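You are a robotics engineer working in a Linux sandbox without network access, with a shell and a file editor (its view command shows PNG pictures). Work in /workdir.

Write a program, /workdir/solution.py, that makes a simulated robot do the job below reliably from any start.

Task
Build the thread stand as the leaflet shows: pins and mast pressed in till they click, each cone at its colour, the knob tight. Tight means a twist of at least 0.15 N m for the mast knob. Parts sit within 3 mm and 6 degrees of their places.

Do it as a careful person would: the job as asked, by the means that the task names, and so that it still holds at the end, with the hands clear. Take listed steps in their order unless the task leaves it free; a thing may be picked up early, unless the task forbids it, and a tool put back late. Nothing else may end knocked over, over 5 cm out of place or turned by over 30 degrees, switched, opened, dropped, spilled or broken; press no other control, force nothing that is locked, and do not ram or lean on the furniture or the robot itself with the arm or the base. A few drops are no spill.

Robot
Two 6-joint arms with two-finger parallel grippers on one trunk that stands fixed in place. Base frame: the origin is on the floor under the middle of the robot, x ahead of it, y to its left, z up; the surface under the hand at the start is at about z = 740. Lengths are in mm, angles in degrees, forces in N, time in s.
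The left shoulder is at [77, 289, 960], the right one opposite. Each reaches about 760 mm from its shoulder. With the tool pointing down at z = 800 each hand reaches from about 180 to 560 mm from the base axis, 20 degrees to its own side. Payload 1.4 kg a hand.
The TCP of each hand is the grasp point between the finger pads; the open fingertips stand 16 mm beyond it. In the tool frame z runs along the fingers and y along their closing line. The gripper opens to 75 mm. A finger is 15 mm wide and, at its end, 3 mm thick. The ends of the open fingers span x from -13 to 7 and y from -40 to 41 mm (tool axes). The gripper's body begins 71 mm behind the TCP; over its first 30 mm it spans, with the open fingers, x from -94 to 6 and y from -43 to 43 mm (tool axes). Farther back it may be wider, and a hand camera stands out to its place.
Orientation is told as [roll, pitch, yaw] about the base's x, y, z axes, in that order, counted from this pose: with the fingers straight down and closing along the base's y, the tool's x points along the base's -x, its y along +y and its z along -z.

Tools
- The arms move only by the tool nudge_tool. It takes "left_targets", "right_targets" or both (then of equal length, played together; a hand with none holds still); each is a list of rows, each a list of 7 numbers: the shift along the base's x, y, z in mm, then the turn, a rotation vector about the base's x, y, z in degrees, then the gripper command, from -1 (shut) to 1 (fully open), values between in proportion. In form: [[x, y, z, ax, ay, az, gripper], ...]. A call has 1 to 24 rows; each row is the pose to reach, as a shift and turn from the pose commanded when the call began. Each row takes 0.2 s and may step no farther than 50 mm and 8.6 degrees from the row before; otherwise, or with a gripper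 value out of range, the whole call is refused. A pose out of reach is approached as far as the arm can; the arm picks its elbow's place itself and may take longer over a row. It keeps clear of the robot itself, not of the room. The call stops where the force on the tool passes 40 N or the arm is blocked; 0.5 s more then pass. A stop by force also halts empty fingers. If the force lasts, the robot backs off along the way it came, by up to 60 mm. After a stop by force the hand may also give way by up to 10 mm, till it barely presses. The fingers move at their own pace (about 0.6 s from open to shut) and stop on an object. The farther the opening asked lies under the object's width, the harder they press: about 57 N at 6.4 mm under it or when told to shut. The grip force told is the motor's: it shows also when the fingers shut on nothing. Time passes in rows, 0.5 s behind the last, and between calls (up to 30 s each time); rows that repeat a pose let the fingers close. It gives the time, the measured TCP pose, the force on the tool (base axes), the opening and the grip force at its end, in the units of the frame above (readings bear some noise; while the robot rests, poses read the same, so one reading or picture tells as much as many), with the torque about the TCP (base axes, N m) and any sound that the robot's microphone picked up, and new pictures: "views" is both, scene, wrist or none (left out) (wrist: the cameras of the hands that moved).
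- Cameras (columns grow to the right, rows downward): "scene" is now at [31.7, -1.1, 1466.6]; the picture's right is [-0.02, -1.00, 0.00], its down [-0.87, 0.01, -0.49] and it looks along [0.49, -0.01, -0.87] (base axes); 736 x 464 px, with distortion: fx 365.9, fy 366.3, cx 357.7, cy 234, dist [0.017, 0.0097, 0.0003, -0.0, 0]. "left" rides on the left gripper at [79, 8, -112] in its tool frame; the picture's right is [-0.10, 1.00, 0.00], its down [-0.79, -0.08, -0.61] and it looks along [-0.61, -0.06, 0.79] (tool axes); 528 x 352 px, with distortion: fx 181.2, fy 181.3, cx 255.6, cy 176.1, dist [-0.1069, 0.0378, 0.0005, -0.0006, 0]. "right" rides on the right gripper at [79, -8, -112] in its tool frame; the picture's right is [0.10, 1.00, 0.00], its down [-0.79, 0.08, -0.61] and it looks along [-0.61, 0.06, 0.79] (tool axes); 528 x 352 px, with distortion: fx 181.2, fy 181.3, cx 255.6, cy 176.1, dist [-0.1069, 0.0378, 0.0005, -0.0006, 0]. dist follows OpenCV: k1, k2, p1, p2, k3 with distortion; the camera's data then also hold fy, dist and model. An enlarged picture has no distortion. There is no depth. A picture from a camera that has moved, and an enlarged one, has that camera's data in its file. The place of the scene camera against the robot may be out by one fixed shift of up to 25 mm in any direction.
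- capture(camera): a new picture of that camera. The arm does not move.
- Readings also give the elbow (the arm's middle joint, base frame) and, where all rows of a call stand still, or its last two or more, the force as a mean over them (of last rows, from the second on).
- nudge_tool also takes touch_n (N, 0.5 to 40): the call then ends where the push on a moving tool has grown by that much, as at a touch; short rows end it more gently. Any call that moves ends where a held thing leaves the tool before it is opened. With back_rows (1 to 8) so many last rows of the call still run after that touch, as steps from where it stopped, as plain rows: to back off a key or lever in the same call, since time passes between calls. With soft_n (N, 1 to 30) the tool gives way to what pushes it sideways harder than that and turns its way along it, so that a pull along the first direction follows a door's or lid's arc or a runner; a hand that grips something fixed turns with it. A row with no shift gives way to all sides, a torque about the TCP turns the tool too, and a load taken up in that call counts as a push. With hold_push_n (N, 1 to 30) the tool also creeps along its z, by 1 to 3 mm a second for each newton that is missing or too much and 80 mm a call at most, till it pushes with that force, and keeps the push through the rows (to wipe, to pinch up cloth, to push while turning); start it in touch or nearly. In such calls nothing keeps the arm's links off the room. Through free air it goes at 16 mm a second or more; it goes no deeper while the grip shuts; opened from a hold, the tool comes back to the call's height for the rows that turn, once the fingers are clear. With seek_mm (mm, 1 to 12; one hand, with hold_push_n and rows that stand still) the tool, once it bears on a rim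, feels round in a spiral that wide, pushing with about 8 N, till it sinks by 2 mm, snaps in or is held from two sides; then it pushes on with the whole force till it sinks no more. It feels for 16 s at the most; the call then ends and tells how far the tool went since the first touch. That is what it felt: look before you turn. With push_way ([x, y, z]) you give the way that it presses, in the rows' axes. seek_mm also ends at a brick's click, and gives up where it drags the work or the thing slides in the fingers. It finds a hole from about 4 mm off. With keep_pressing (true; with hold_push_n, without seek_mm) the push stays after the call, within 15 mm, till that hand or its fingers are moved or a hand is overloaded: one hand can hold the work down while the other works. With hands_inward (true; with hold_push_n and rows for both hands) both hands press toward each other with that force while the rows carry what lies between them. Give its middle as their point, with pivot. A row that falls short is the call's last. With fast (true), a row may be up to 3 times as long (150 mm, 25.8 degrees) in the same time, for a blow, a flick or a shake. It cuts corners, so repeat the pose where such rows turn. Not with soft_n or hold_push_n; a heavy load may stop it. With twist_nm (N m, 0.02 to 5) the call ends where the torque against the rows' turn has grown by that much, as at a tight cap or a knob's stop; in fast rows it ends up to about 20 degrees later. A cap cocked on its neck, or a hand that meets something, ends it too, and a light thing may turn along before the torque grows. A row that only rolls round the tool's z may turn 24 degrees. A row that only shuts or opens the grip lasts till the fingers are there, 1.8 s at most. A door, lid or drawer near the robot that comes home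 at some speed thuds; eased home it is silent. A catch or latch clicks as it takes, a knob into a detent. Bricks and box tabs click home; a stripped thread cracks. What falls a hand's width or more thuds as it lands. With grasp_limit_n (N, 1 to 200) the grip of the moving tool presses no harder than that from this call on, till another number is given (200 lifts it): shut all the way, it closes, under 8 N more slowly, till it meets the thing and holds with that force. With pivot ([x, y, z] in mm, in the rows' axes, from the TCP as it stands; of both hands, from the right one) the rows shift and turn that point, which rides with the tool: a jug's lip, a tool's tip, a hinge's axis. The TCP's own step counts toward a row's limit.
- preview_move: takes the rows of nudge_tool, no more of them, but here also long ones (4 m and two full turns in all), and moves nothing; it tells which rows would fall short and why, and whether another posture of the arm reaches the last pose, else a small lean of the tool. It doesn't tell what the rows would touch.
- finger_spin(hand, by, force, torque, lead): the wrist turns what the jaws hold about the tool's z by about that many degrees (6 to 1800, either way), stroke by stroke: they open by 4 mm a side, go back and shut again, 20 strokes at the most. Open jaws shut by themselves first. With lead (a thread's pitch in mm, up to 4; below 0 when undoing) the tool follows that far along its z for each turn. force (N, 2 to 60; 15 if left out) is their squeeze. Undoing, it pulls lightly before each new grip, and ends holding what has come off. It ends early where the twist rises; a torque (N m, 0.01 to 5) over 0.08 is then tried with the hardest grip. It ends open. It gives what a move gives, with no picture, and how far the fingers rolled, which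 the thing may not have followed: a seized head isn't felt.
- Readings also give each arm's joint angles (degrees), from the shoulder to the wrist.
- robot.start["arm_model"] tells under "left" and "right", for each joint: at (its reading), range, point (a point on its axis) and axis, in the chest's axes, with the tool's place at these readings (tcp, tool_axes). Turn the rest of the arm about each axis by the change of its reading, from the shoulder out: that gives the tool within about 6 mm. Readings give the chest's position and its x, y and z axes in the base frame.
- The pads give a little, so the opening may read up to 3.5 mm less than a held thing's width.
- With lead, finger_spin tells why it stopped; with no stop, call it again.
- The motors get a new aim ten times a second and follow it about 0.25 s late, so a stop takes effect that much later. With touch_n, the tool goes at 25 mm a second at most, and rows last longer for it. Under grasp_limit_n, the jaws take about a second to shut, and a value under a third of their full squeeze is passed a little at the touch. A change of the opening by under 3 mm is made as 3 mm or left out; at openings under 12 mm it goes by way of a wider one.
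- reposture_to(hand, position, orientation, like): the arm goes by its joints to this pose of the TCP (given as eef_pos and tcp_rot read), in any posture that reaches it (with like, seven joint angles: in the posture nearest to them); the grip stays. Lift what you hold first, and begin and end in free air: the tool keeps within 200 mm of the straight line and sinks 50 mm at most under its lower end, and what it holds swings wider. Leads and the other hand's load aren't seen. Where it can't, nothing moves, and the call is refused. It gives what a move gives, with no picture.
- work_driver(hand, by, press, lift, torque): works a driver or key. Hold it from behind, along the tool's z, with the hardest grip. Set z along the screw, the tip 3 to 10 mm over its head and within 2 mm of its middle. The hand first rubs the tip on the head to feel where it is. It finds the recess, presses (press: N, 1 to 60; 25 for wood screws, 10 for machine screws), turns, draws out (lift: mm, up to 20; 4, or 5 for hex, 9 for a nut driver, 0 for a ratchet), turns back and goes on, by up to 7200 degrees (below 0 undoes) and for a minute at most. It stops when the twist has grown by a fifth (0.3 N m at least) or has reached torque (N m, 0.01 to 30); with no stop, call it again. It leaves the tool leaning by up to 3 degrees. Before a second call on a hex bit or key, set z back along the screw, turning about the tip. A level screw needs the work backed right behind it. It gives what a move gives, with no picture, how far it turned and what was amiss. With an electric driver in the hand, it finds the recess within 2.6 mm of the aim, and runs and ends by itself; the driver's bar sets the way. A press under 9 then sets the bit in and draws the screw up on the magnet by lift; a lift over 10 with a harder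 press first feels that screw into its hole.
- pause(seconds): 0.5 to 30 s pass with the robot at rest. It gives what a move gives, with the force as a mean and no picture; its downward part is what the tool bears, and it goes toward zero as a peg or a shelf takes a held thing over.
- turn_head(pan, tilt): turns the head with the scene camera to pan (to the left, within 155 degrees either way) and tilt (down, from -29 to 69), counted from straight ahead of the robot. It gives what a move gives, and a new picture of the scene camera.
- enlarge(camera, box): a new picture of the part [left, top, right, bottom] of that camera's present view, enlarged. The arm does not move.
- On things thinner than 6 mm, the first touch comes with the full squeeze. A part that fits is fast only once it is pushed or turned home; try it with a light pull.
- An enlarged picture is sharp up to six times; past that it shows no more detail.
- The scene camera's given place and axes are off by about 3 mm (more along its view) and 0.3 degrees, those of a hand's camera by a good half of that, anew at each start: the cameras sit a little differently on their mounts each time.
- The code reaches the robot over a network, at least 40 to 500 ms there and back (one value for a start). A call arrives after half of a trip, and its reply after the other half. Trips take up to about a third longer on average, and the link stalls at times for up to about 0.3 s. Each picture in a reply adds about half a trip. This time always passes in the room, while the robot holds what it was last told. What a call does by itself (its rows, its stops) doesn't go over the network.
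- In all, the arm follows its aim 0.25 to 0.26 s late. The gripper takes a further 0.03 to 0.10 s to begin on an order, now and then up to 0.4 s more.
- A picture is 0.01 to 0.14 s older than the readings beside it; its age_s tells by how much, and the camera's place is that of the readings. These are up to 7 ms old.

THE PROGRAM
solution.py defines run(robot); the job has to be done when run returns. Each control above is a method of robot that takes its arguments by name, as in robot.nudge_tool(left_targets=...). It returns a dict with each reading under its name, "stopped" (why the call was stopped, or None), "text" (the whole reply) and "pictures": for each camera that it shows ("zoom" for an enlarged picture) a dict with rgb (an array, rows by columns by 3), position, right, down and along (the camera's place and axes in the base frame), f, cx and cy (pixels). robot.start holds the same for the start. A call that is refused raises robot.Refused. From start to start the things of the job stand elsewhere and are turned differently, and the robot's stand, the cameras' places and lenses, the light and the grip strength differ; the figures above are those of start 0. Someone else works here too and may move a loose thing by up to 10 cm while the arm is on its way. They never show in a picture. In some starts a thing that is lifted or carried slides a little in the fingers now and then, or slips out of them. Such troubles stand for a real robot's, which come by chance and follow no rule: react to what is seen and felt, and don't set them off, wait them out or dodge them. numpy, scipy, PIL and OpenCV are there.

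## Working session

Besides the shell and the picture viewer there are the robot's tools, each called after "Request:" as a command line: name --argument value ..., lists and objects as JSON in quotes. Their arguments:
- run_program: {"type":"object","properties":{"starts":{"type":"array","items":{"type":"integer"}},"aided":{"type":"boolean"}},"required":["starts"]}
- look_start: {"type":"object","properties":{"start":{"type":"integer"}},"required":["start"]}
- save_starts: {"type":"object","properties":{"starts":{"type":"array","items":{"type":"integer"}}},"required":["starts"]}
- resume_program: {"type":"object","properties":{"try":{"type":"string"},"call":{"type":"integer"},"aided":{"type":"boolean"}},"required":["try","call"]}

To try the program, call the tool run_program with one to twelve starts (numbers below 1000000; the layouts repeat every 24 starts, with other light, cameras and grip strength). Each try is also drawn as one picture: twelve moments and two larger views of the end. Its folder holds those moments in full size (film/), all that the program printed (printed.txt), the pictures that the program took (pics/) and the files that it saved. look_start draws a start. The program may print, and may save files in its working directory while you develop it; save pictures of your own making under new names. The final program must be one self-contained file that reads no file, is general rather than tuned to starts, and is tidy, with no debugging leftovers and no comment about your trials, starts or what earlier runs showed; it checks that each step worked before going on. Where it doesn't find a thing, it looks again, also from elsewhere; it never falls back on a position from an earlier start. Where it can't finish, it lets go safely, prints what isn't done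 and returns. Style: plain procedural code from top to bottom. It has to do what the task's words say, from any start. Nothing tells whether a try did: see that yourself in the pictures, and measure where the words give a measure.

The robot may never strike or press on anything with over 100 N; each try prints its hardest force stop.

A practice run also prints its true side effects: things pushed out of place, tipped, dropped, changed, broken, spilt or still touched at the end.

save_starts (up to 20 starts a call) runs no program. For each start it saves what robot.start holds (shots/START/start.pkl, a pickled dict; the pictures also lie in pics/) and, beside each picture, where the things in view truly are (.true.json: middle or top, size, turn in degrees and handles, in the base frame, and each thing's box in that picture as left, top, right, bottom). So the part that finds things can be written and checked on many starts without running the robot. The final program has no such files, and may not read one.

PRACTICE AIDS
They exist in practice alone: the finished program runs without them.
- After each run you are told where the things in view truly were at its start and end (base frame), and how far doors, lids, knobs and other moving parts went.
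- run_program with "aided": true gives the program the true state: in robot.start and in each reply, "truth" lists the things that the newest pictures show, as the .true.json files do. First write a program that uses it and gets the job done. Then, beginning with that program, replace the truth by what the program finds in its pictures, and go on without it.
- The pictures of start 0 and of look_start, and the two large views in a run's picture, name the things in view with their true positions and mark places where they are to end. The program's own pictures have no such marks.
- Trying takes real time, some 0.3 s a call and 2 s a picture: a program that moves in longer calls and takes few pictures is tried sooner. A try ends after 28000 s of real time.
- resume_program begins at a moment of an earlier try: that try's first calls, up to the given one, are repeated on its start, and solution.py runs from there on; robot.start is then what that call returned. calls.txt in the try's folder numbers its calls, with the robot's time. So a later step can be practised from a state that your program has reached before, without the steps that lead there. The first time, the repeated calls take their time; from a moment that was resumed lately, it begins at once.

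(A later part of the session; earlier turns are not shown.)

View /workdir/dev/a.png

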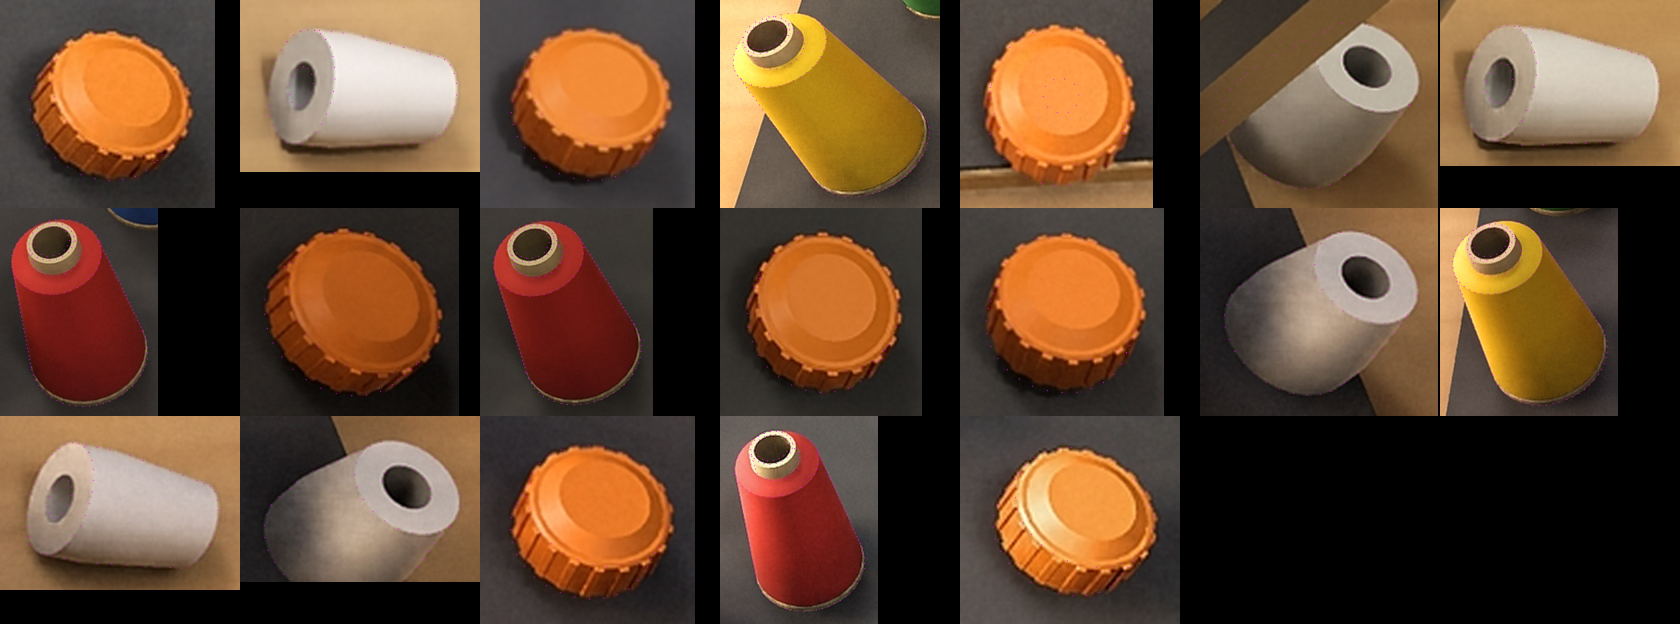

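```bash
cd /workdir; ls; ls dev dev/src; wc -l dev/src/*; cat dev/build.sh; cat dev/src/05_dev.py dev/src/10_head.py
```

```text
dev
pics
runs
shots
solution.py
start0
dev:
a.png
b.png
base0.py
build.sh
cal.pkl
d1.py
d2.py
d3.py
d4.py
d5.py
d6.py
e1.py
e2.py
e3.py
e4.py
edge0.py
kin0.py
m0.png
m1.png
m2.png
m3.png
meas.py
mont.py
off.py
src
t1.py
t2.py
t3.py
t4.py
t5.py
t6.py
t7.py
t8.py
tab.py
v.py
x1.py
x2.py
x3.py
x_common.py

dev/src:
05_dev.py
10_head.py
20_arms.py
30_cameras.py
40_shapes.py
50_base.py
60_parts.py
   34 dev/src/05_dev.py
  110 dev/src/10_head.py
  173 dev/src/20_arms.py
  162 dev/src/30_cameras.py
  178 dev/src/40_shapes.py
  144 dev/src/50_base.py
  252 dev/src/60_parts.py
 1053 total
#!/bin/bash
# build.sh main.py : dev build;  build.sh final : clean build
cd /workdir/dev
if [ "$1" = final ]; then cat src/[1-9]*.py | grep -v '#DEV' > ../solution.py
else cat src/10_head.py src/05_dev.py $(ls src/[2-9]*.py) "$@" > ../solution.py; fi
python3 -m py_compile ../solution.py; rm -rf ../__pycache__
import pickle, time
import numpy as np, cv2
np.set_printoptions(precision=1, suppress=True, linewidth=220)
LOGF = []
def log(*a):
    if not LOGF: LOGF.append(open('log.txt', 'w'))
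    t = S.get('reading', {}).get('time', 0)
    print(f'[{S.get("calls",0)} {t:.0f}s]', *[round(float(x), 2) if isinstance(x, (float, np.floating)) else x for x in a], file=LOGF[0], flush=True)
def dump(name, view, *edge_sets):
    im = np.ascontiguousarray(view['rgb'][:, :, ::-1])
    for k, e in enumerate(edge_sets):
        if len(e):
            for p in project(view, e[:, :3]): cv2.circle(im, tuple(np.round(np.clip(p,-999,9999)).astype(int)), 1 if k else 0, [(255, 0, 255), (0, 255, 0), (0, 0, 255)][k % 3], -1)
    cv2.imwrite(f'{S.get("calls",0):04d}_{name}.jpg', im, [1, 88])
def note(what, *a):
    if what == 'settle': log('settle', *a)
    if what == 'locate':
        hand, view, edges, x, share, count = a
        log('locate', hand, x, share, count, '' if view['located'] else 'FAILED')
class Spy:
    def __init__(s, robot): s.r = robot; s.start = robot.start; s.Refused = robot.Refused
    def __getattr__(s, name):
        def call(**kw):
            S['calls'] = S.get('calls', 0) + 1
            r = getattr(s.r, name)(**kw)
            if 'truth' in r: S['truth'] = r['truth']
            known = ('time', 'left_', 'right_', 'chest', 'head', 'left joints', 'right joints')
            extra = [l for l in r['text'].split('\n') if not l.startswith(known)]
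            if name != 'enlarge' and (extra or r['stopped']): log('  SAYS', name, r['stopped'], '|', ' | '.join(l for l in extra if not r['stopped'] or r['stopped'] not in l))
            return r
        return call
def state(hand, tag='', goal=None):
    r = S['reading']; t = tool(hand)
    log(tag, hand, 'at', t[0], 'miss' if goal else '', difference(t, goal) if goal else '', 'F', r[hand + '_force'], 'T', r[hand + '_ft_torque'], 'w', r[hand + '_gripper_width'], 'g', r[hand + '_grip_force'])
"""Builds the thread stand of the leaflet with two soft arms.

Everything is measured in pictures.  The head camera finds the base and the parts; the hand cameras
find the base again and so tell where the hands truly are, which the motors' readings do not.
Lengths are in mm, angles in degrees.
"""
import functools
import itertools

import cv2
import numpy as np
from scipy.ndimage import gaussian_filter1d

UP = np.array([0., 0., 1.])
EYE3 = np.eye(3)
DOWN = np.diag([-1., 1., -1.])
HANDS = ('left', 'right')

# Heights of the table, the mat on it and the top of the stand's base.
TABLE, MAT, DECK = 740., 751., 769.
PIN_HOLES = (122., 52., -52., -122.)

# The state of a run: the robot, its last reading, both arms and all that has been found.
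S = {}


class Trouble(Exception):
    """A step did not work out."""


# ---------------------------------------------------------------- geometry

def turn(vector):
    return cv2.Rodrigues(np.radians(np.asarray(vector, float)))[0]


def turn_of(matrix):
    return np.degrees(cv2.Rodrigues(np.asarray(matrix, float))[0].ravel())


def length(vector):
    return float(np.linalg.norm(vector))


def unit(vector):
    return vector / max(length(vector), 1e-9)


def heading(vector):
    return float(np.degrees(np.arctan2(vector[1], vector[0])))


def wrapped(angle, period=360.):
    return (angle + period / 2) % period - period / 2


def about_z(angle):
    return turn([0, 0, angle])


def leaning(yaw, tilt):
    """The tool pointing down, its tip swung outward by tilt toward the direction yaw."""
    return about_z(yaw) @ turn([0, -tilt, 0]) @ DOWN


def swing(start, end):
    """The shortest turn that brings one direction onto another."""
    axis = np.cross(start, end)
    return turn(unit(axis) * np.degrees(np.arctan2(length(axis), start @ end)))


def compose(a, b):
    """A pose is a place and three axes; both may be stacks of many."""
    return a[0] + (a[1] @ np.asarray(b[0], float)[..., None])[..., 0], a[1] @ b[1]


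def inverse(a):
    back = np.swapaxes(a[1], -1, -2)
    return -(back @ a[0][..., None])[..., 0], back


def stacked(poses):
    return np.array([pose[0] for pose in poses]), np.array([pose[1] for pose in poses])


def raised(pose, height):
    return pose[0] + height * UP, pose[1]


def shifted(pose, shift):
    return pose[0] + shift, pose[1]


def between(a, b, share):
    return a[0] + share * (b[0] - a[0]), turn(share * turn_of(b[1] @ a[1].T)) @ a[1]


def difference(a, b):
    """The shift and the turn that lead from pose b to pose a."""
    return np.r_[a[0] - b[0], turn_of(a[1] @ b[1].T)]


def displaced(pose, step):
    return pose[0] + step[:3], turn(step[3:]) @ pose[1]


def jacobian(function, x, step=1e-3):
    value = function(x)
    return value, np.stack([(function(x + step * e) - value) / step for e in np.eye(len(x))], -1)
```

```bash
cd /workdir; cat dev/src/20_arms.py dev/src/30_cameras.py
```

```text
# ---------------------------------------------------------------- the arms

UPPER_ARM, FOREARM, FOREARM_BEND, WRIST = 264., 252.24, 13.76, 74.
TCP_FROM_WRIST = np.array([44., 0., 166.3])
JOINT_LOW = np.array([-140., -80., 2., -88., 2., -118.])
JOINT_HIGH = np.array([140., 115., 175., 88., 178., 118.])
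JOINT_PLAY = np.array([.05, .27, .12, .52, .52, .55])

# Spread of the errors of a reading: six joint offsets, a shift, the camera's mount (shift and turn)
# and a remainder (shift and turn) that holds only near the present posture.
ERROR_SPREAD = np.array([.6, .6, .6, 3, 3, 3, 15, 15, 15, 1.5, 1.5, 1.5, .3, .3, .3, .7, .7, .7, .17, .17, .17])


def side_of(hand):
    return 1. if hand == 'right' else -1.


def other(hand):
    return 'left' if hand == 'right' else 'right'


def shoulder(hand):
    return S[hand]['shoulder']


def joints(hand, pose):
    """The joint angles for a read pose, and how far the arm is stretched between shoulder and wrist."""
    side = side_of(hand)
    x, y, z = np.moveaxis(pose[0] - pose[1] @ TCP_FROM_WRIST - shoulder(hand), -1, 0)
    azimuth = np.arctan2(y, x)
    ahead, left, up = np.moveaxis(pose[1], (-2, -1), (0, 1))
    outward = np.cos(azimuth) * ahead + np.sin(azimuth) * left
    across = np.cos(azimuth) * left - np.sin(azimuth) * ahead
    sway = -np.arcsin(np.clip(across[2], -1, 1))
    pitch = np.arctan2(outward[2], up[2]) % (2 * np.pi)
    roll = np.arctan2(across[0], across[1])
    out, high = np.hypot(x, y) - 20 - WRIST * np.sin(pitch), z - WRIST * np.cos(pitch)
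    stretch = np.hypot(out, high)
    bend = np.arccos(np.clip((stretch ** 2 - UPPER_ARM ** 2 - FOREARM ** 2) / (2 * UPPER_ARM * FOREARM), -1, 1))
    lift = np.arctan2(out, high) - np.arctan2(FOREARM * np.sin(bend), UPPER_ARM + FOREARM * np.cos(bend))
    elbow = bend + np.radians(FOREARM_BEND)
    angles = [side * azimuth, lift, elbow, pitch - lift - elbow, np.pi / 2 + side * sway, side * roll]
    return np.degrees(np.stack(angles, -1)), stretch


def forward(hand, angles):
    side = side_of(hand)
    slopes = np.radians([angles[1], angles[1] + angles[2] - FOREARM_BEND, angles[1:4].sum()])
    links = np.array([UPPER_ARM, FOREARM, WRIST])
    plane = about_z(side * angles[0])
    axes = plane @ turn([0, angles[1:4].sum(), 0]) @ turn([side * (angles[4] - 90), 0, 0]) @ about_z(side * angles[5])
    wrist = shoulder(hand) + plane @ [20 + links @ np.sin(slopes), 0, links @ np.cos(slopes)]
    return wrist + axes @ TCP_FROM_WRIST, axes


def true_of(hand, read, errors=None):
    """Where the tool truly is at a read pose."""
    e = S[hand]['errors'] if errors is None else errors
    place, axes = forward(hand, joints(hand, read)[0] + e[:6])
    return displaced((place + e[6:9] + axes @ e[9:12], axes @ turn(e[12:15])), e[15:])


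def joints_for(hand, true):
    """The joint readings at which the tool truly has a pose, and the arm's stretch there."""
    e = S[hand]['errors']
    place, axes = displaced(true, -e[15:])
    axes = axes @ turn(-e[12:15])
    angles, stretch = joints(hand, (place - e[6:9] - axes @ e[9:12], axes))
    return angles - e[:6], stretch


def reach_margin(hand, true):
    """What is left to the arm's limits at a pose, in mm of stretch or thirds of a degree."""
    angles, stretch = joints_for(hand, true)
    angular = 3 * np.minimum(angles - JOINT_LOW, JOINT_HIGH - angles).min(-1)
    return np.minimum(np.minimum(512 - stretch, stretch - 170), angular)


def reading(hand):
    roll, pitch, yaw = S['reading'][hand + '_tcp_rot']
    axes = about_z(yaw) @ turn([0, pitch, 0]) @ turn([roll, 0, 0]) @ DOWN
    return np.array(S['reading'][hand + '_eef_pos'], float), axes


def tool(hand):
    return true_of(hand, reading(hand))


def opening(hand):
    return float(S['reading'][hand + '_gripper_width'])


def start_arms():
    for hand in HANDS:
        start = S['robot'].start
        picture = start['pictures'][hand]
        read = reading(hand)
        axis = np.array(start['chest position'], float) + start['arm_model'][hand]['point'][0]
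        S[hand] = dict(
            shoulder=np.array([axis[0], axis[1], start['chest position'][2]]), command=read, grip=1., holds=None,
            errors=np.zeros(21), doubt=np.diag(ERROR_SPREAD ** 2), checked_at=None, lens=picture,
            mount=compose(inverse(read), camera_pose(picture)))


def send(hand, reads, grips=None, **options):
    """Plays read poses as the rows of one call."""
    arm = S[hand]
    grips = [arm['grip']] * len(reads) if grips is None else grips
    rows = [[float(v) for v in (*difference(pose, arm['command']), grip)] for pose, grip in zip(reads, grips)]
    S['reading'] = reply = S['robot'].nudge_tool(**{hand + '_targets': rows}, views='none', **options)
    arm['command'], arm['grip'] = reads[-1], grips[-1]
    lag = difference(arm['command'], reading(hand))
    if reply['stopped'] or 'hold_push_n' in options or length(lag[:3]) > 18 or length(lag[3:]) > 5:
        arm['command'] = reading(hand)
    return reply


def rows_to(start, end, shift=40., angle=7.5):
    step = difference(end, start)
    count = int(np.ceil(max(length(step[:3]) / shift, length(step[3:]) / angle, 1e-6)))
    return [between(start, end, (k + 1) / count) for k in range(count)]


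def command_for(hand, true):
    """The command that brings the tool to a true pose, with a little more for the joints' friction."""
    angles = joints_for(hand, true)[0]
    way = angles - joints(hand, reading(hand))[0]
    return forward(hand, angles + JOINT_PLAY * np.clip(way / .15, -1, 1))


def move(hand, *poses, shift=40., rest=1, **options):
    """Moves through true poses; returns the last reply."""
    reads = [S[hand]['command']]
    for goal in [forward(hand, joints_for(hand, pose)[0]) for pose in poses[:-1]] + [command_for(hand, poses[-1])]:
        reads += rows_to(reads[-1], goal, shift)
    reads = reads[1:] + reads[-1:] * rest
    for first in range(0, len(reads), 24):
        reply = send(hand, reads[first:first + 24], **options)
        if reply['stopped']:
            break
    return reply


def settle(hand, goal, within=.7, point=(0, 0, 0), tries=8):
    """Creeps up to a true pose till the given point of the tool is near its place.

    The wrist's joints stick too much for small steps, so these are left to the first three.
    """
    arm = S[hand]
    lead = joints(hand, arm['command'])[0] - joints(hand, reading(hand))[0]
    sag = lead - np.clip(lead, -JOINT_PLAY, JOINT_PLAY)
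    for attempt in range(tries + 1):
        now, angles = tool(hand), joints(hand, reading(hand))[0]
        miss = goal[0] + goal[1] @ point - now[0] - now[1] @ point
        askew = length(difference(goal, now)[3:]) > 1.1
        if attempt == tries or (np.hypot(length(miss[:2]), .4 * miss[2]) < within and not askew):
            note('settle', hand, attempt, miss, difference(goal, now)[3:])  #DEV
            return length(miss[:2])
        way = joints_for(hand, goal)[0] - angles
        if not askew:
            _, slope = jacobian(lambda a: compose(forward(hand, np.r_[a, angles[3:]]), (point, EYE3))[0], angles[:3])
            way = np.r_[np.linalg.solve(slope, miss), 0, 0, 0]
        command = forward(hand, angles + way + JOINT_PLAY * np.clip(way / .08, -1, 1) + sag)
        if send(hand, rows_to(arm['command'], command, 10.) + [command])['stopped']:
            raise Trouble('the hand met something')
        sag += np.clip(.35 * (angles + way - joints(hand, reading(hand))[0]), -.3, .3)


def set_opening(hand, width, **options):
    grip = float(np.clip(width / 37.5 - 1, -1, 1))
    return send(hand, [S[hand]['command']] * 2, [grip] * 2, **options)


# ---------------------------------------------------------------- cameras and edges

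GREY = np.array([.33, .34, .33])


def camera_pose(picture):
    axes = np.stack([picture['right'], picture['down'], picture['along']], 1)
    u, _, v = np.linalg.svd(axes)
    return np.array(picture['position'], float), u @ v


def project(view, points, pose=None):
    place, axes = view['pose'] if pose is None else pose
    local = (np.asarray(points, float) - place) @ axes
    depth = np.maximum(local[..., 2], 1.)
    x, y = local[..., 0] / depth, local[..., 1] / depth
    if 'dist' in view:
        r2 = np.minimum(x * x + y * y, 4.)
        k = 1 + r2 * (view['dist'][0] + r2 * view['dist'][1])
        x, y = k * x, k * y
    return np.stack([view['f'] * x + view['cx'], view.get('fy', view['f']) * y + view['cy']], -1)


def in_view(view, points, border=4):
    height, width = view['rgb'].shape[:2]
    pixels = project(view, points)
    ray = np.asarray(points, float) - view['pose'][0]
    ahead = ray @ view['pose'][1][:, 2] > .4 * np.linalg.norm(ray, axis=-1)
    return ahead & (pixels >= border).all(-1) & (pixels <= [width - 1 - border, height - 1 - border]).all(-1)


def on_level(view, pixels, height):
    """The points at a height that pixels of an undistorted view show."""
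    pixels = np.asarray(pixels, float)
    local = np.concatenate([(pixels - [view['cx'], view['cy']]) / view['f'], np.ones(pixels.shape[:-1] + (1,))], -1)
    rays = local @ view['pose'][1].T
    return view['pose'][0] + rays * ((height - view['pose'][0][2]) / np.minimum(rays[..., 2], -.02))[..., None]


def view_of(picture, camera):
    """A picture with its camera's true pose, as far as that is known."""
    view = dict(picture, camera=camera, image=cv2.GaussianBlur(picture['rgb'].astype(np.float32) / 255, (0, 0), .6))
    if camera == 'scene':
        view['pose'] = displaced(camera_pose(picture), S['head_error'])
    else:
        view['read'] = compose(camera_pose(picture), inverse(S[camera]['mount']))
        view['opening'] = opening(camera)
        view['pose'] = compose(true_of(camera, view['read']), S[camera]['mount'])
    return view


def enlarged(camera, box=None):
    """A sharp picture of a box of a camera's view, or of all of it."""
    height, width = S['robot'].start['pictures'][camera]['rgb'].shape[:2]
    left, top, right, bottom = (0, 0, width - 1, height - 1) if box is None else box
    wide = min(max(right - left, (bottom - top) * width / height, width / 6), width - 1)
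    high = wide * (height - 1) / (width - 1)
    x = np.clip((left + right - wide) / 2, 0, width - 1 - wide)
    y = np.clip((top + bottom - high) / 2, 0, height - 1 - high)
    reply = S['robot'].enlarge(camera=camera, box=[float(v) for v in (x, y, x + wide, y + high)])
    return view_of(reply['pictures']['zoom'], camera)


def close_up(camera, points, margin=10.):
    """A sharp picture that just shows the points, with a margin in mm round them."""
    if camera == 'scene':
        lens = S['head']
        pose = displaced(camera_pose(lens), S['head_error'])
    else:
        lens = S[camera]['lens']
        pose = compose(tool(camera), S[camera]['mount'])
    points = np.atleast_2d(points)
    pixels = project(lens, points, pose)
    spare = margin * lens['f'] / np.linalg.norm(points - pose[0], axis=1).min()
    return enlarged(camera, np.r_[pixels.min(0) - spare, pixels.max(0) + spare])


# An edge sample is a row: its point, the way out of the shape, the way along the edge, and the colour
# step expected on the way out (zeros: any step).

def line_edge(start, end, outward, spacing, step=(0, 0, 0)):
    start, end = np.asarray(start, float), np.asarray(end, float)
    count = max(2, int(length(end - start) / spacing))
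    points = start + ((np.arange(count) + .7) / (count + .4))[:, None] * (end - start)
    return np.c_[points, np.tile(np.r_[outward, unit(end - start), step], (count, 1))]


def box_edges(x0, x1, y0, y1, z, spacing, step=(0, 0, 0)):
    return np.vstack([line_edge((x0, y0, z), (x1, y0, z), (0, -1, 0), spacing, step),
                      line_edge((x1, y0, z), (x1, y1, z), (1, 0, 0), spacing, step),
                      line_edge((x1, y1, z), (x0, y1, z), (0, 1, 0), spacing, step),
                      line_edge((x0, y1, z), (x0, y0, z), (-1, 0, 0), spacing, step)])


def ring_edge(centre, radius, count, step=(0, 0, 0)):
    angles = (np.arange(count) + .5) * 2 * np.pi / count
    outward = np.c_[np.cos(angles), np.sin(angles), np.zeros(count)]
    return np.c_[centre + radius * outward, outward, np.cross(UP, outward), np.tile(step, (count, 1))]


def placed(edges, pose):
    place, axes = pose
    return np.c_[edges[:, :3] @ axes.T + place, edges[:, 3:6] @ axes.T, edges[:, 6:9] @ axes.T, edges[:, 9:]]


def edge_normals(view, edges, pose=None):
    pixels = project(view, edges[:, :3], pose)
    along = project(view, edges[:, :3] + .05 * edges[:, 6:9], pose) - pixels
    outward = project(view, edges[:, :3] + .05 * edges[:, 3:6], pose) - pixels
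    normals = np.c_[along[:, 1], -along[:, 0]] / np.maximum(np.linalg.norm(along, axis=1), 1e-9)[:, None]
    return pixels, normals * np.where((normals * outward).sum(1) < 0, -1, 1)[:, None]


def find_edges(view, edges, reach, pose=None):
    """Looks across each edge sample, by up to reach pixels: the pixels found, their normals, which were."""
    pixels, normals = edge_normals(view, edges, pose)
    offsets = np.arange(-np.ceil(reach) - 2, np.ceil(reach) + 2.1, .5)
    spots = (pixels[:, None] + offsets[:, None] * normals[:, None]).astype(np.float32)
    colours = cv2.remap(view['image'], spots[..., 0], spots[..., 1], cv2.INTER_LINEAR, borderMode=cv2.BORDER_REPLICATE)
    slopes = 2 * gaussian_filter1d(colours, max(1.6, reach / 5), axis=1, order=1)
    signed = edges[:, 9:].any(1)[:, None]
    strength = np.where(signed, (slopes * edges[:, None, 9:]).sum(2), .6 * np.linalg.norm(slopes, axis=2))
    before, here, after = strength[:, 3:-5], strength[:, 4:-4], strength[:, 5:-3]
    score = np.where((here >= before) & (here > after) & (here > .008), np.sqrt(np.abs(here)), 0)
    best = (score * np.exp(-.5 * (offsets[4:-4] / reach) ** 2)).argmax(1)
    rows = np.arange(len(edges))
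    a, b, c = before[rows, best], here[rows, best], after[rows, best]
    offset = offsets[4:-4][best] + np.clip(.25 * (a - c) / np.minimum(a - 2 * b + c, -1e-9), -.5, .5)
    return pixels + offset[:, None] * normals, normals, score[rows, best] > 0


def fit_edges(scenes, prior, reaches, start=None):
    """Fits numbers with a prior spread (a covariance) to edges in pictures.

    scenes(x) lists (view, edges, camera pose).  Returns the numbers, what the pictures alone tell of them
    (an information matrix), and the share and the number of the samples that lie on an edge.
    """
    stiffness = np.linalg.inv(prior)
    x = np.zeros(len(prior)) if start is None else np.array(start, float)
    told, good = 0 * prior, np.zeros(0, bool)
    for reach in reaches:
        found = [find_edges(view, edges, reach, pose) for view, edges, pose in scenes(x) if len(edges)]
        if not found:
            break
        pixels, normals, seen = (np.concatenate(part) for part in zip(*found))

        def misses(numbers):
            drawn = np.vstack([project(view, edges[:, :3], pose) for view, edges, pose in scenes(numbers)])
            return ((drawn - pixels) * normals).sum(1)

        miss, slope = jacobian(misses, x)
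        scale = max(.35, reach / 4)
        step = np.zeros(len(x))
        for _ in range(6):
            weight = seen / (1 + ((miss + slope @ step) / scale) ** 2) / (2.5 * scale) ** 2
            told = slope.T * weight @ slope
            step = -np.linalg.solve(told + stiffness, slope.T * weight @ miss + stiffness @ x)
        x = x + step
        good = seen & (np.abs(miss + slope @ step) < 1.)
    return x, told, float(good.mean()) if len(good) else 0., int(good.sum())
```

```bash
cd /workdir; cat dev/src/40_shapes.py dev/src/50_base.py
```

```text
# ---------------------------------------------------------------- shapes

# A thing is a dict with its kind and its pose: the middle of its foot, and its axes with z along it.
# It is made of pieces, each from one height to another: round with two radii, or square with two half sides.
SHAPES = {
    'pin': (('round', 0, 74, 4, 4), ('round', 74, 82, 4, 1.5)),
    'disc': (('round', 0, 4.8, 24.8, 24.8),),
    'holder': (('round', 0, 9.5, 12.5, 12.5), ('round', 9.5, 30.2, 12.5, 9.5)),
    'cone': (('round', 0, 75.5, 24.2, 17.2), ('round', 75.5, 86, 9, 8.5)),
    'mast': (('square', 0, 160.3, 5, 7), ('square', 160.3, 165, 4, 4), ('round', 165, 176.5, 3, 3)),
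    'bar': (('square', 0, 8, 9, 138),),
    'knob': (('round', 0, 12, 12.6, 12.6),),
    'base': (('square', 0, 18, 45.5, 158),),
    'rack': (('square', 0, 20.4, 14, 82),),
    'block': (('square', 0, 23, 18, 20),),
    'cleats': (('square', 0, 10, 54, 166),),
    'mat': (('square', 0, 11, 174, 374),),
    'leaflet': (('square', 0, 302, 1, 212),),
}

# The mouths of the holes in a thing: at which height, how far along y, and their radius.
MOUTHS = {
    'disc': ((0, 0, 4.8), (4.8, 0, 4.8)),
    'holder': ((0, 0, 4.4), (30.2, 0, 4.4)),
    'cone': ((0, 0, 14), (86, 0, 6.8)),
    'bar': tuple((z, y, 3.6) for z in (0, 8) for y in PIN_HOLES),
    'knob': ((0, 0, 3.2),),
}


def distance_to(thing, points):
    """How far points lie outside a thing (inside: below zero)."""
    local = (points - thing['pose'][0]) @ thing['pose'][1]
    x, y, z = np.abs(local[..., 0]), np.abs(local[..., 1]), local[..., 2]
    distance = np.inf
    for form, low, high, a, b in SHAPES[thing['kind']]:
        if form == 'round':
            across = np.hypot(x, y) - np.interp(z, (low, high), (a, b))
        else:
            across = np.hypot(np.maximum(x - a, 0), np.maximum(y - b, 0)) + np.minimum(np.maximum(x - a, y - b), 0)
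        along = np.maximum(low - z, z - high)
        outside = np.hypot(np.maximum(across, 0), np.maximum(along, 0))
        distance = np.minimum(distance, outside + np.minimum(np.maximum(across, along), 0))
    return distance


def height_of(kind):
    return SHAPES[kind][-1][2]


def is_round(kind):
    return SHAPES[kind][0][0] == 'round'


@functools.cache
def hull_points(kind):
    """Points all over the outside of a thing, in its own axes."""
    points = []
    for form, low, high, a, b in SHAPES[kind]:
        for share in np.linspace(0, 1, 2 + int((high - low) / 25)):
            z = low + share * (high - low)
            if form == 'round':
                points += list(ring_edge(z * UP, a + share * (b - a), 16 if a > 5 else 8)[:, :3])
            else:
                points += [(x, y, z) for x in (-a, a) for y in np.linspace(-b, b, 2 + int(b / 10))]
    return np.array(points, float)


@functools.cache
def size_of(kind):
    """The radius of a ball that holds a thing."""
    return float(np.linalg.norm(hull_points(kind) - height_of(kind) / 2 * UP, axis=1).max())


def hull_of(thing):
    return hull_points(thing['kind']) @ thing['pose'][1].T + thing['pose'][0]


def point_of(thing, height):
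    return thing['pose'][0] + thing['pose'][1][:, 2] * height


def middle_of(thing):
    return point_of(thing, height_of(thing['kind']) / 2)


def outline(thing, eye, spacing):
    """The edges of a thing that show from a place, in its own axes."""
    kind, eye = thing['kind'], (eye - thing['pose'][0]) @ thing['pose'][1]
    edges = []
    for form, low, high, a, b in SHAPES[kind]:
        if form == 'square':
            edges += [box_edges(-a, a, -b, b, z, spacing) for z in (low, high)]
            edges += [line_edge((x, y, low), (x, y, high), (x, y, 0), spacing) for x in (-a, a) for y in (-b, b)]
            continue
        edges += [ring_edge(z * UP, radius, 4 + int(6.3 * radius / spacing)) for z, radius in ((low, a), (high, b))
                  if kind == 'cone' or z in (0, height_of(kind))]
        facing = (a + (b - a) / (high - low) * (eye[2] - low)) / max(length(eye[:2]), 1e-6)
        for side in (-1, 1) if abs(facing) < 1 else ():
            out = about_z(heading(eye) + side * np.degrees(np.arccos(facing)))[:, 0]
            edges.append(line_edge(a * out + low * UP, b * out + high * UP, out, spacing))
    edges += [ring_edge(np.array([0, y, z]), radius, 4 + int(6.3 * radius / spacing)) for z, y, radius in MOUTHS.get(kind, ())]
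    edges = np.vstack(edges)
    rays = eye - edges[:, :3]
    steps = 2 * size_of(kind) * .65 ** np.arange(12)[:, None] / np.linalg.norm(rays, axis=1)[:, None, None]
    depth = distance_to(dict(kind=kind, pose=(np.zeros(3), EYE3)), edges[:, None, :3] + steps * rays[:, None])
    return edges[depth.min(1) > -.12]


def finger_points(width):
    """Corners of the two wedges that the fingers are, in the tool's axes."""
    wedge = np.array([(4.5, 0, 15), (4.5, 3, 15), (-9, 0, 15), (-9, 3, 15), (-18, 0, 0), (-18, 7, 0), (4.5, 7, 0),
                      (4.5, 0, -20), (4.5, 14, -20), (-30, 14, -20), (-30, 0, -20), (4.5, 20, -40), (-20, 26, -40),
                      (-48, 0, -42), (-48, 22, -42), (4.5, 0, -62), (4.5, 26, -62), (-45, 26, -60), (-94, 26, -60),
                      (-94, 0, -60), (-94, 26, -72), (4.5, 26, -72)], float) + [0, width / 2, 0]
    return wedge, wedge * [1, -1, 1]


def hand_balls(hand, width):
    """Balls (x, y, z, radius) in the tool's axes that cover the hand and its camera."""
    fingers = np.vstack(finger_points(width))
    lens, axes = S[hand]['mount']
    camera = lens - 11 * axes[:, 2]
    body = [(x, y, -82, 11) for x in (-84, -58, -30, -4) for y in (-42, -14, 14, 42)]
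    body += [(-44, 0, -112, 32), (-44, 0, -150, 34), (-44, 0, -195, 48), (-85, 0, -105, 18), (*camera, 17)]
    body += [(x, camera[1], -124, 9) for x in (5, 25, 45, 65)]
    return np.vstack([np.c_[fingers, np.zeros(len(fingers))], body])


def standing_things(without=()):
    held = [S[hand]['holds'] for hand in HANDS]
    return [thing for thing in S['fixed'] + S['parts']
            if thing['pose'] is not None and not any(thing is t for t in (*without, *held))]


def carried(balls, pose):
    return np.c_[balls[:, :3] @ pose[1].T + pose[0], balls[:, 3]]


def held_pose(hand, tool_pose=None):
    return compose(tool(hand) if tool_pose is None else tool_pose, S[hand]['holds']['in_hand'])


def hidden(view, points, without=()):
    """Which points other things or the camera's own hand hide in a view."""
    eye = view['pose'][0]
    rays = eye - points
    far = np.linalg.norm(rays, axis=1)
    rays = rays / far[:, None]
    things = [thing for thing in standing_things(without) if thing['kind'] not in ('mat', 'cleats')]
    things += [dict(kind=S[hand]['holds']['kind'], pose=held_pose(hand)) for hand in HANDS
               if S[hand]['holds'] is not None and not any(S[hand]['holds'] is t for t in without)]
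    covered = np.zeros(len(points), bool)
    for thing in things:
        size = size_of(thing['kind'])
        closest = ((middle_of(thing) - points) * rays).sum(1)
        near = np.linalg.norm(points + closest[:, None] * rays - middle_of(thing), axis=1) < size + 2
        if near.any():
            steps = np.clip(closest[near, None] + np.arange(-size, size + 3, 3.), 4, far[near, None])
            gaps = distance_to(thing, points[near, None] + steps[..., None] * rays[near, None]).min(1)
            covered[near] |= gaps < (-.5 if thing['kind'] in ('base', 'disc') else 1.)
    if view['camera'] in HANDS:
        mask = np.zeros(view['rgb'].shape[:2], np.uint8)
        body = np.array([(x, y, z) for x in (-94, 6) for y in (-55, 55) for z in (-64, -115)], float)
        for piece in (*finger_points(view['opening']), body):
            corners = np.clip(project(view, piece, S[view['camera']]['mount']), -9000, 9000)
            cv2.fillConvexPoly(mask, cv2.convexHull(corners.astype(np.int32)), 1)
        mask = cv2.dilate(mask, np.ones((int(view['f'] / 35) | 1,) * 2, np.uint8))
        u, v = np.clip(project(view, points), 0, np.array(mask.shape[::-1]) - 1).astype(int).T
        covered |= mask[v, u] > 0
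    return covered


def visible(view, edges, without=()):
    keep = in_view(view, edges[:, :3])
    keep[keep] = ~hidden(view, edges[keep, :3], without)
    return keep

# ---------------------------------------------------------------- the base, and the hands' true places

COLOURS = {'yellow': (.85, .68, .12), 'green': (.2, .58, .28), 'red': (.75, .13, .13), 'blue': (.13, .3, .72)}
CREAM = np.array([.88, .84, .68])


def base_edges(colours=None):
    """The edges of the base and of the mat under it, from the top of the mast's hole."""
    edges = [box_edges(-55, 36, -158, 158, 0, 7, -GREY), box_edges(-5.3, 5.3, -7.3, 7.3, 0, 4, GREY),
             box_edges(-244.3, 104, -374, 374, MAT - DECK, 14, (.7, .3, 0))]
    for k, y in enumerate(PIN_HOLES):
        step = unit(CREAM - COLOURS[colours[k]]) * .6 if colours else (0, 0, 0)
        edges += [box_edges(-50.1, -33.1, y - 17, y + 17, .45, 5, step), ring_edge(np.array([0, y, 0]), 4.3, 8, GREY)]
    return np.vstack(edges)


def on_base(x=0., y=0., z=0.):
    return compose(S['base'], (np.array([x, y, z]), EYE3))


def plan_view(view, height, x_range, y_range, scale):
    """The view laid flat on a level: rows run along x, columns along y."""
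    x, y = np.meshgrid(np.arange(*x_range, scale), np.arange(*y_range, scale), indexing='ij')
    pixels = project(view, np.stack([x, y, 0 * x + height], -1)).astype(np.float32)
    return cv2.remap(view['image'], pixels[..., 0], pixels[..., 1], cv2.INTER_LINEAR)


def spot_base(view):
    """The rough pose of the base: a long pale board on a dark ground."""
    flat = plan_view(view, DECK, (150, 850), (-550, 550), 3.) @ GREY.astype(np.float32)
    x, y = np.meshgrid(np.arange(-40, 41) * 3., np.arange(-70, 71) * 3., indexing='ij')
    best = (-1, None)
    for yaw in np.arange(-24, 25, 3):
        u, v, _ = np.moveaxis(np.stack([x, y, 0 * x], -1) @ about_z(yaw), -1, 0)
        pattern = ((u > -58) & (u < 36) & (np.abs(v) < 158)).astype(np.float32)
        for hole in PIN_HOLES:
            pattern[(u > -50) & (u < -33) & (np.abs(v - hole) < 17)] = .5
        mask = ((u > -100) & (u < 80) & (np.abs(v) < 195)).astype(np.float32)
        match = np.nan_to_num(cv2.matchTemplate(flat, pattern, cv2.TM_CCOEFF_NORMED, mask=mask), posinf=0)
        _, score, _, (column, row) = cv2.minMaxLoc(match)
        if score > best[0]:
            best = (score, (np.array([150 + 3. * (row + 40), -550 + 3. * (column + 70), DECK]), about_z(yaw)))
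    return best[1] if best[0] > .55 else None


def fit_base(views, spread, reaches, colours=None):
    """Fits the base's place and turn, and the head camera's height and lean."""
    model, base, error = base_edges(colours), S['base'], S['head_error']
    shown = [model[in_view(view, placed(model, base)[:, :3])] for view in views]

    def outcome(x):
        return (base[0] + [x[0], x[1], 0], about_z(x[2]) @ base[1]), error + [0, 0, x[3], x[4], x[5], 0]

    def scenes(x):
        pose, head = outcome(x)
        return [(view, placed(edges, pose), displaced(camera_pose(view), head)) for view, edges in zip(views, shown)]

    x, _, share, _ = fit_edges(scenes, np.diag(np.square(spread)), reaches)
    S['base'], S['head_error'] = outcome(x)
    for view in views:
        view['pose'] = displaced(camera_pose(view), S['head_error'])
    return share


def colour_at(view, point):
    u, v = np.round(project(view, point)).astype(int)
    return view['image'][max(v - 2, 0):v + 3, max(u - 2, 0):u + 3].reshape(-1, 3).mean(0)


def read_labels(view):
    """The colour of the label before each pin hole."""
    seen = [unit(colour_at(view, on_base(-41.5, y)[0])) for y in PIN_HOLES]
    return max(itertools.permutations(COLOURS),
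               key=lambda order: sum(colour @ unit(np.array(COLOURS[name])) for colour, name in zip(seen, order)))


def find_base():
    for pan, tilt in ((-3, 57), (-3, 48), (15, 57), (-20, 57)):
        S['head'] = S['robot'].turn_head(pan=pan, tilt=tilt)['pictures']['scene']
        S['head_error'] = np.zeros(6)
        view = enlarged('scene')
        S['base'] = spot_base(view)
        if S['base'] is None:
            continue
        fit_base([view], (10, 10, 3, 15, .1, .1), (7, 5, 4, 3, 2, 2))
        near = close_up('scene', [on_base(x, y)[0] for x in (-60, 40) for y in (-160, 160)], 15)
        S['labels'] = read_labels(near)
        if fit_base([near, view], (5, 5, 1, 8, .25, .25), (6, 4, 3, 2, 1.5), S['labels']) > .6:
            S['marks'] = placed(base_edges(S['labels']), S['base'])
            S['fixed'] = [dict(kind='mat', pose=on_base(-70, 0, TABLE - DECK)),
                          dict(kind='cleats', pose=on_base(-9.5, 0, MAT - DECK)),
                          dict(kind='base', pose=on_base(-9.5, 0, MAT - DECK))]
            return
    raise Trouble('the base is not to be seen')


def rough_turn(view, edges):
    """The turn of a hand camera that lays the edges best on its picture."""
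    soft = cv2.GaussianBlur(view['image'], (0, 0), 2)
    across, down = cv2.Sobel(soft, -1, 1, 0) / 8, cv2.Sobel(soft, -1, 0, 1) / 8
    limit = np.array(soft.shape[1::-1]) - 1
    best = (-np.inf, None)
    for angles in itertools.product(np.arange(-15, 15.1, 1.25), np.arange(-15, 15.1, 1.25), (-6, -3, 0, 3, 6)):
        step = np.r_[0, 0, 0, view['pose'][1] @ angles]
        pixels, normals = edge_normals(view, edges, displaced(view['pose'], step))
        inside = ((pixels > 0) & (pixels < limit)).all(1)
        u, v = np.round(pixels[inside]).astype(int).T
        slopes = across[v, u] * normals[inside, :1] + down[v, u] * normals[inside, 1:]
        score = np.tanh((slopes * edges[inside, 9:]).sum(1) / .03).sum()
        if score > best[0]:
            best = (score, step)
    return best[1]


def locate(hand, view=None):
    """Corrects a hand's errors by the base and the mat in its camera's picture; returns the view."""
    arm = S[hand]
    view = enlarged(hand) if view is None else view
    if arm['checked_at'] is not None:
        gone = difference(view['read'], arm['checked_at'])
        keep = np.r_[np.ones(15), np.full(6, .9 * np.exp(-length(gone[:3]) / 120 - length(gone[3:]) / 25))]
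        arm['errors'] = arm['errors'] * keep
        arm['doubt'] = arm['doubt'] * np.outer(keep, keep) + np.diag((1 - keep ** 2) * ERROR_SPREAD ** 2)
    arm['checked_at'] = view['read']
    view['pose'] = pose = compose(true_of(hand, view['read']), arm['mount'])
    _, slope = jacobian(lambda e: difference(compose(true_of(hand, view['read'], e), arm['mount']), pose),
                        arm['errors'], .01)
    prior = slope @ arm['doubt'] @ slope.T
    vague = np.sqrt(np.trace(prior[3:, 3:])) > 1.5
    start = rough_turn(view, S['marks'][::2][in_view(view, S['marks'][::2, :3])]) if vague else np.zeros(6)
    view['pose'] = displaced(pose, start)
    edges = S['marks'][visible(view, S['marks'])]
    reaches = (10, 8, 6, 4, 3, 2, 1.5) if vague else np.array([4, 2.5, 1.5]) * max(1, view['f'] / 250)
    x, told, share, count = fit_edges(lambda x: [(view, edges, displaced(pose, x))], prior, reaches, start)
    view['located'] = count >= (120 if vague else 25) and share > (.6 if vague else .45)
    note('locate', hand, view, edges, x, share, count)  #DEV
    if view['located']:
        gain = arm['doubt'] @ slope.T @ np.linalg.inv(prior)
        arm['errors'] = arm['errors'] + gain @ x
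        arm['doubt'] = arm['doubt'] - gain @ (prior - np.linalg.inv(np.linalg.inv(prior) + told)) @ gain.T
    view['pose'] = compose(true_of(hand, view['read']), arm['mount'])
    return view
```

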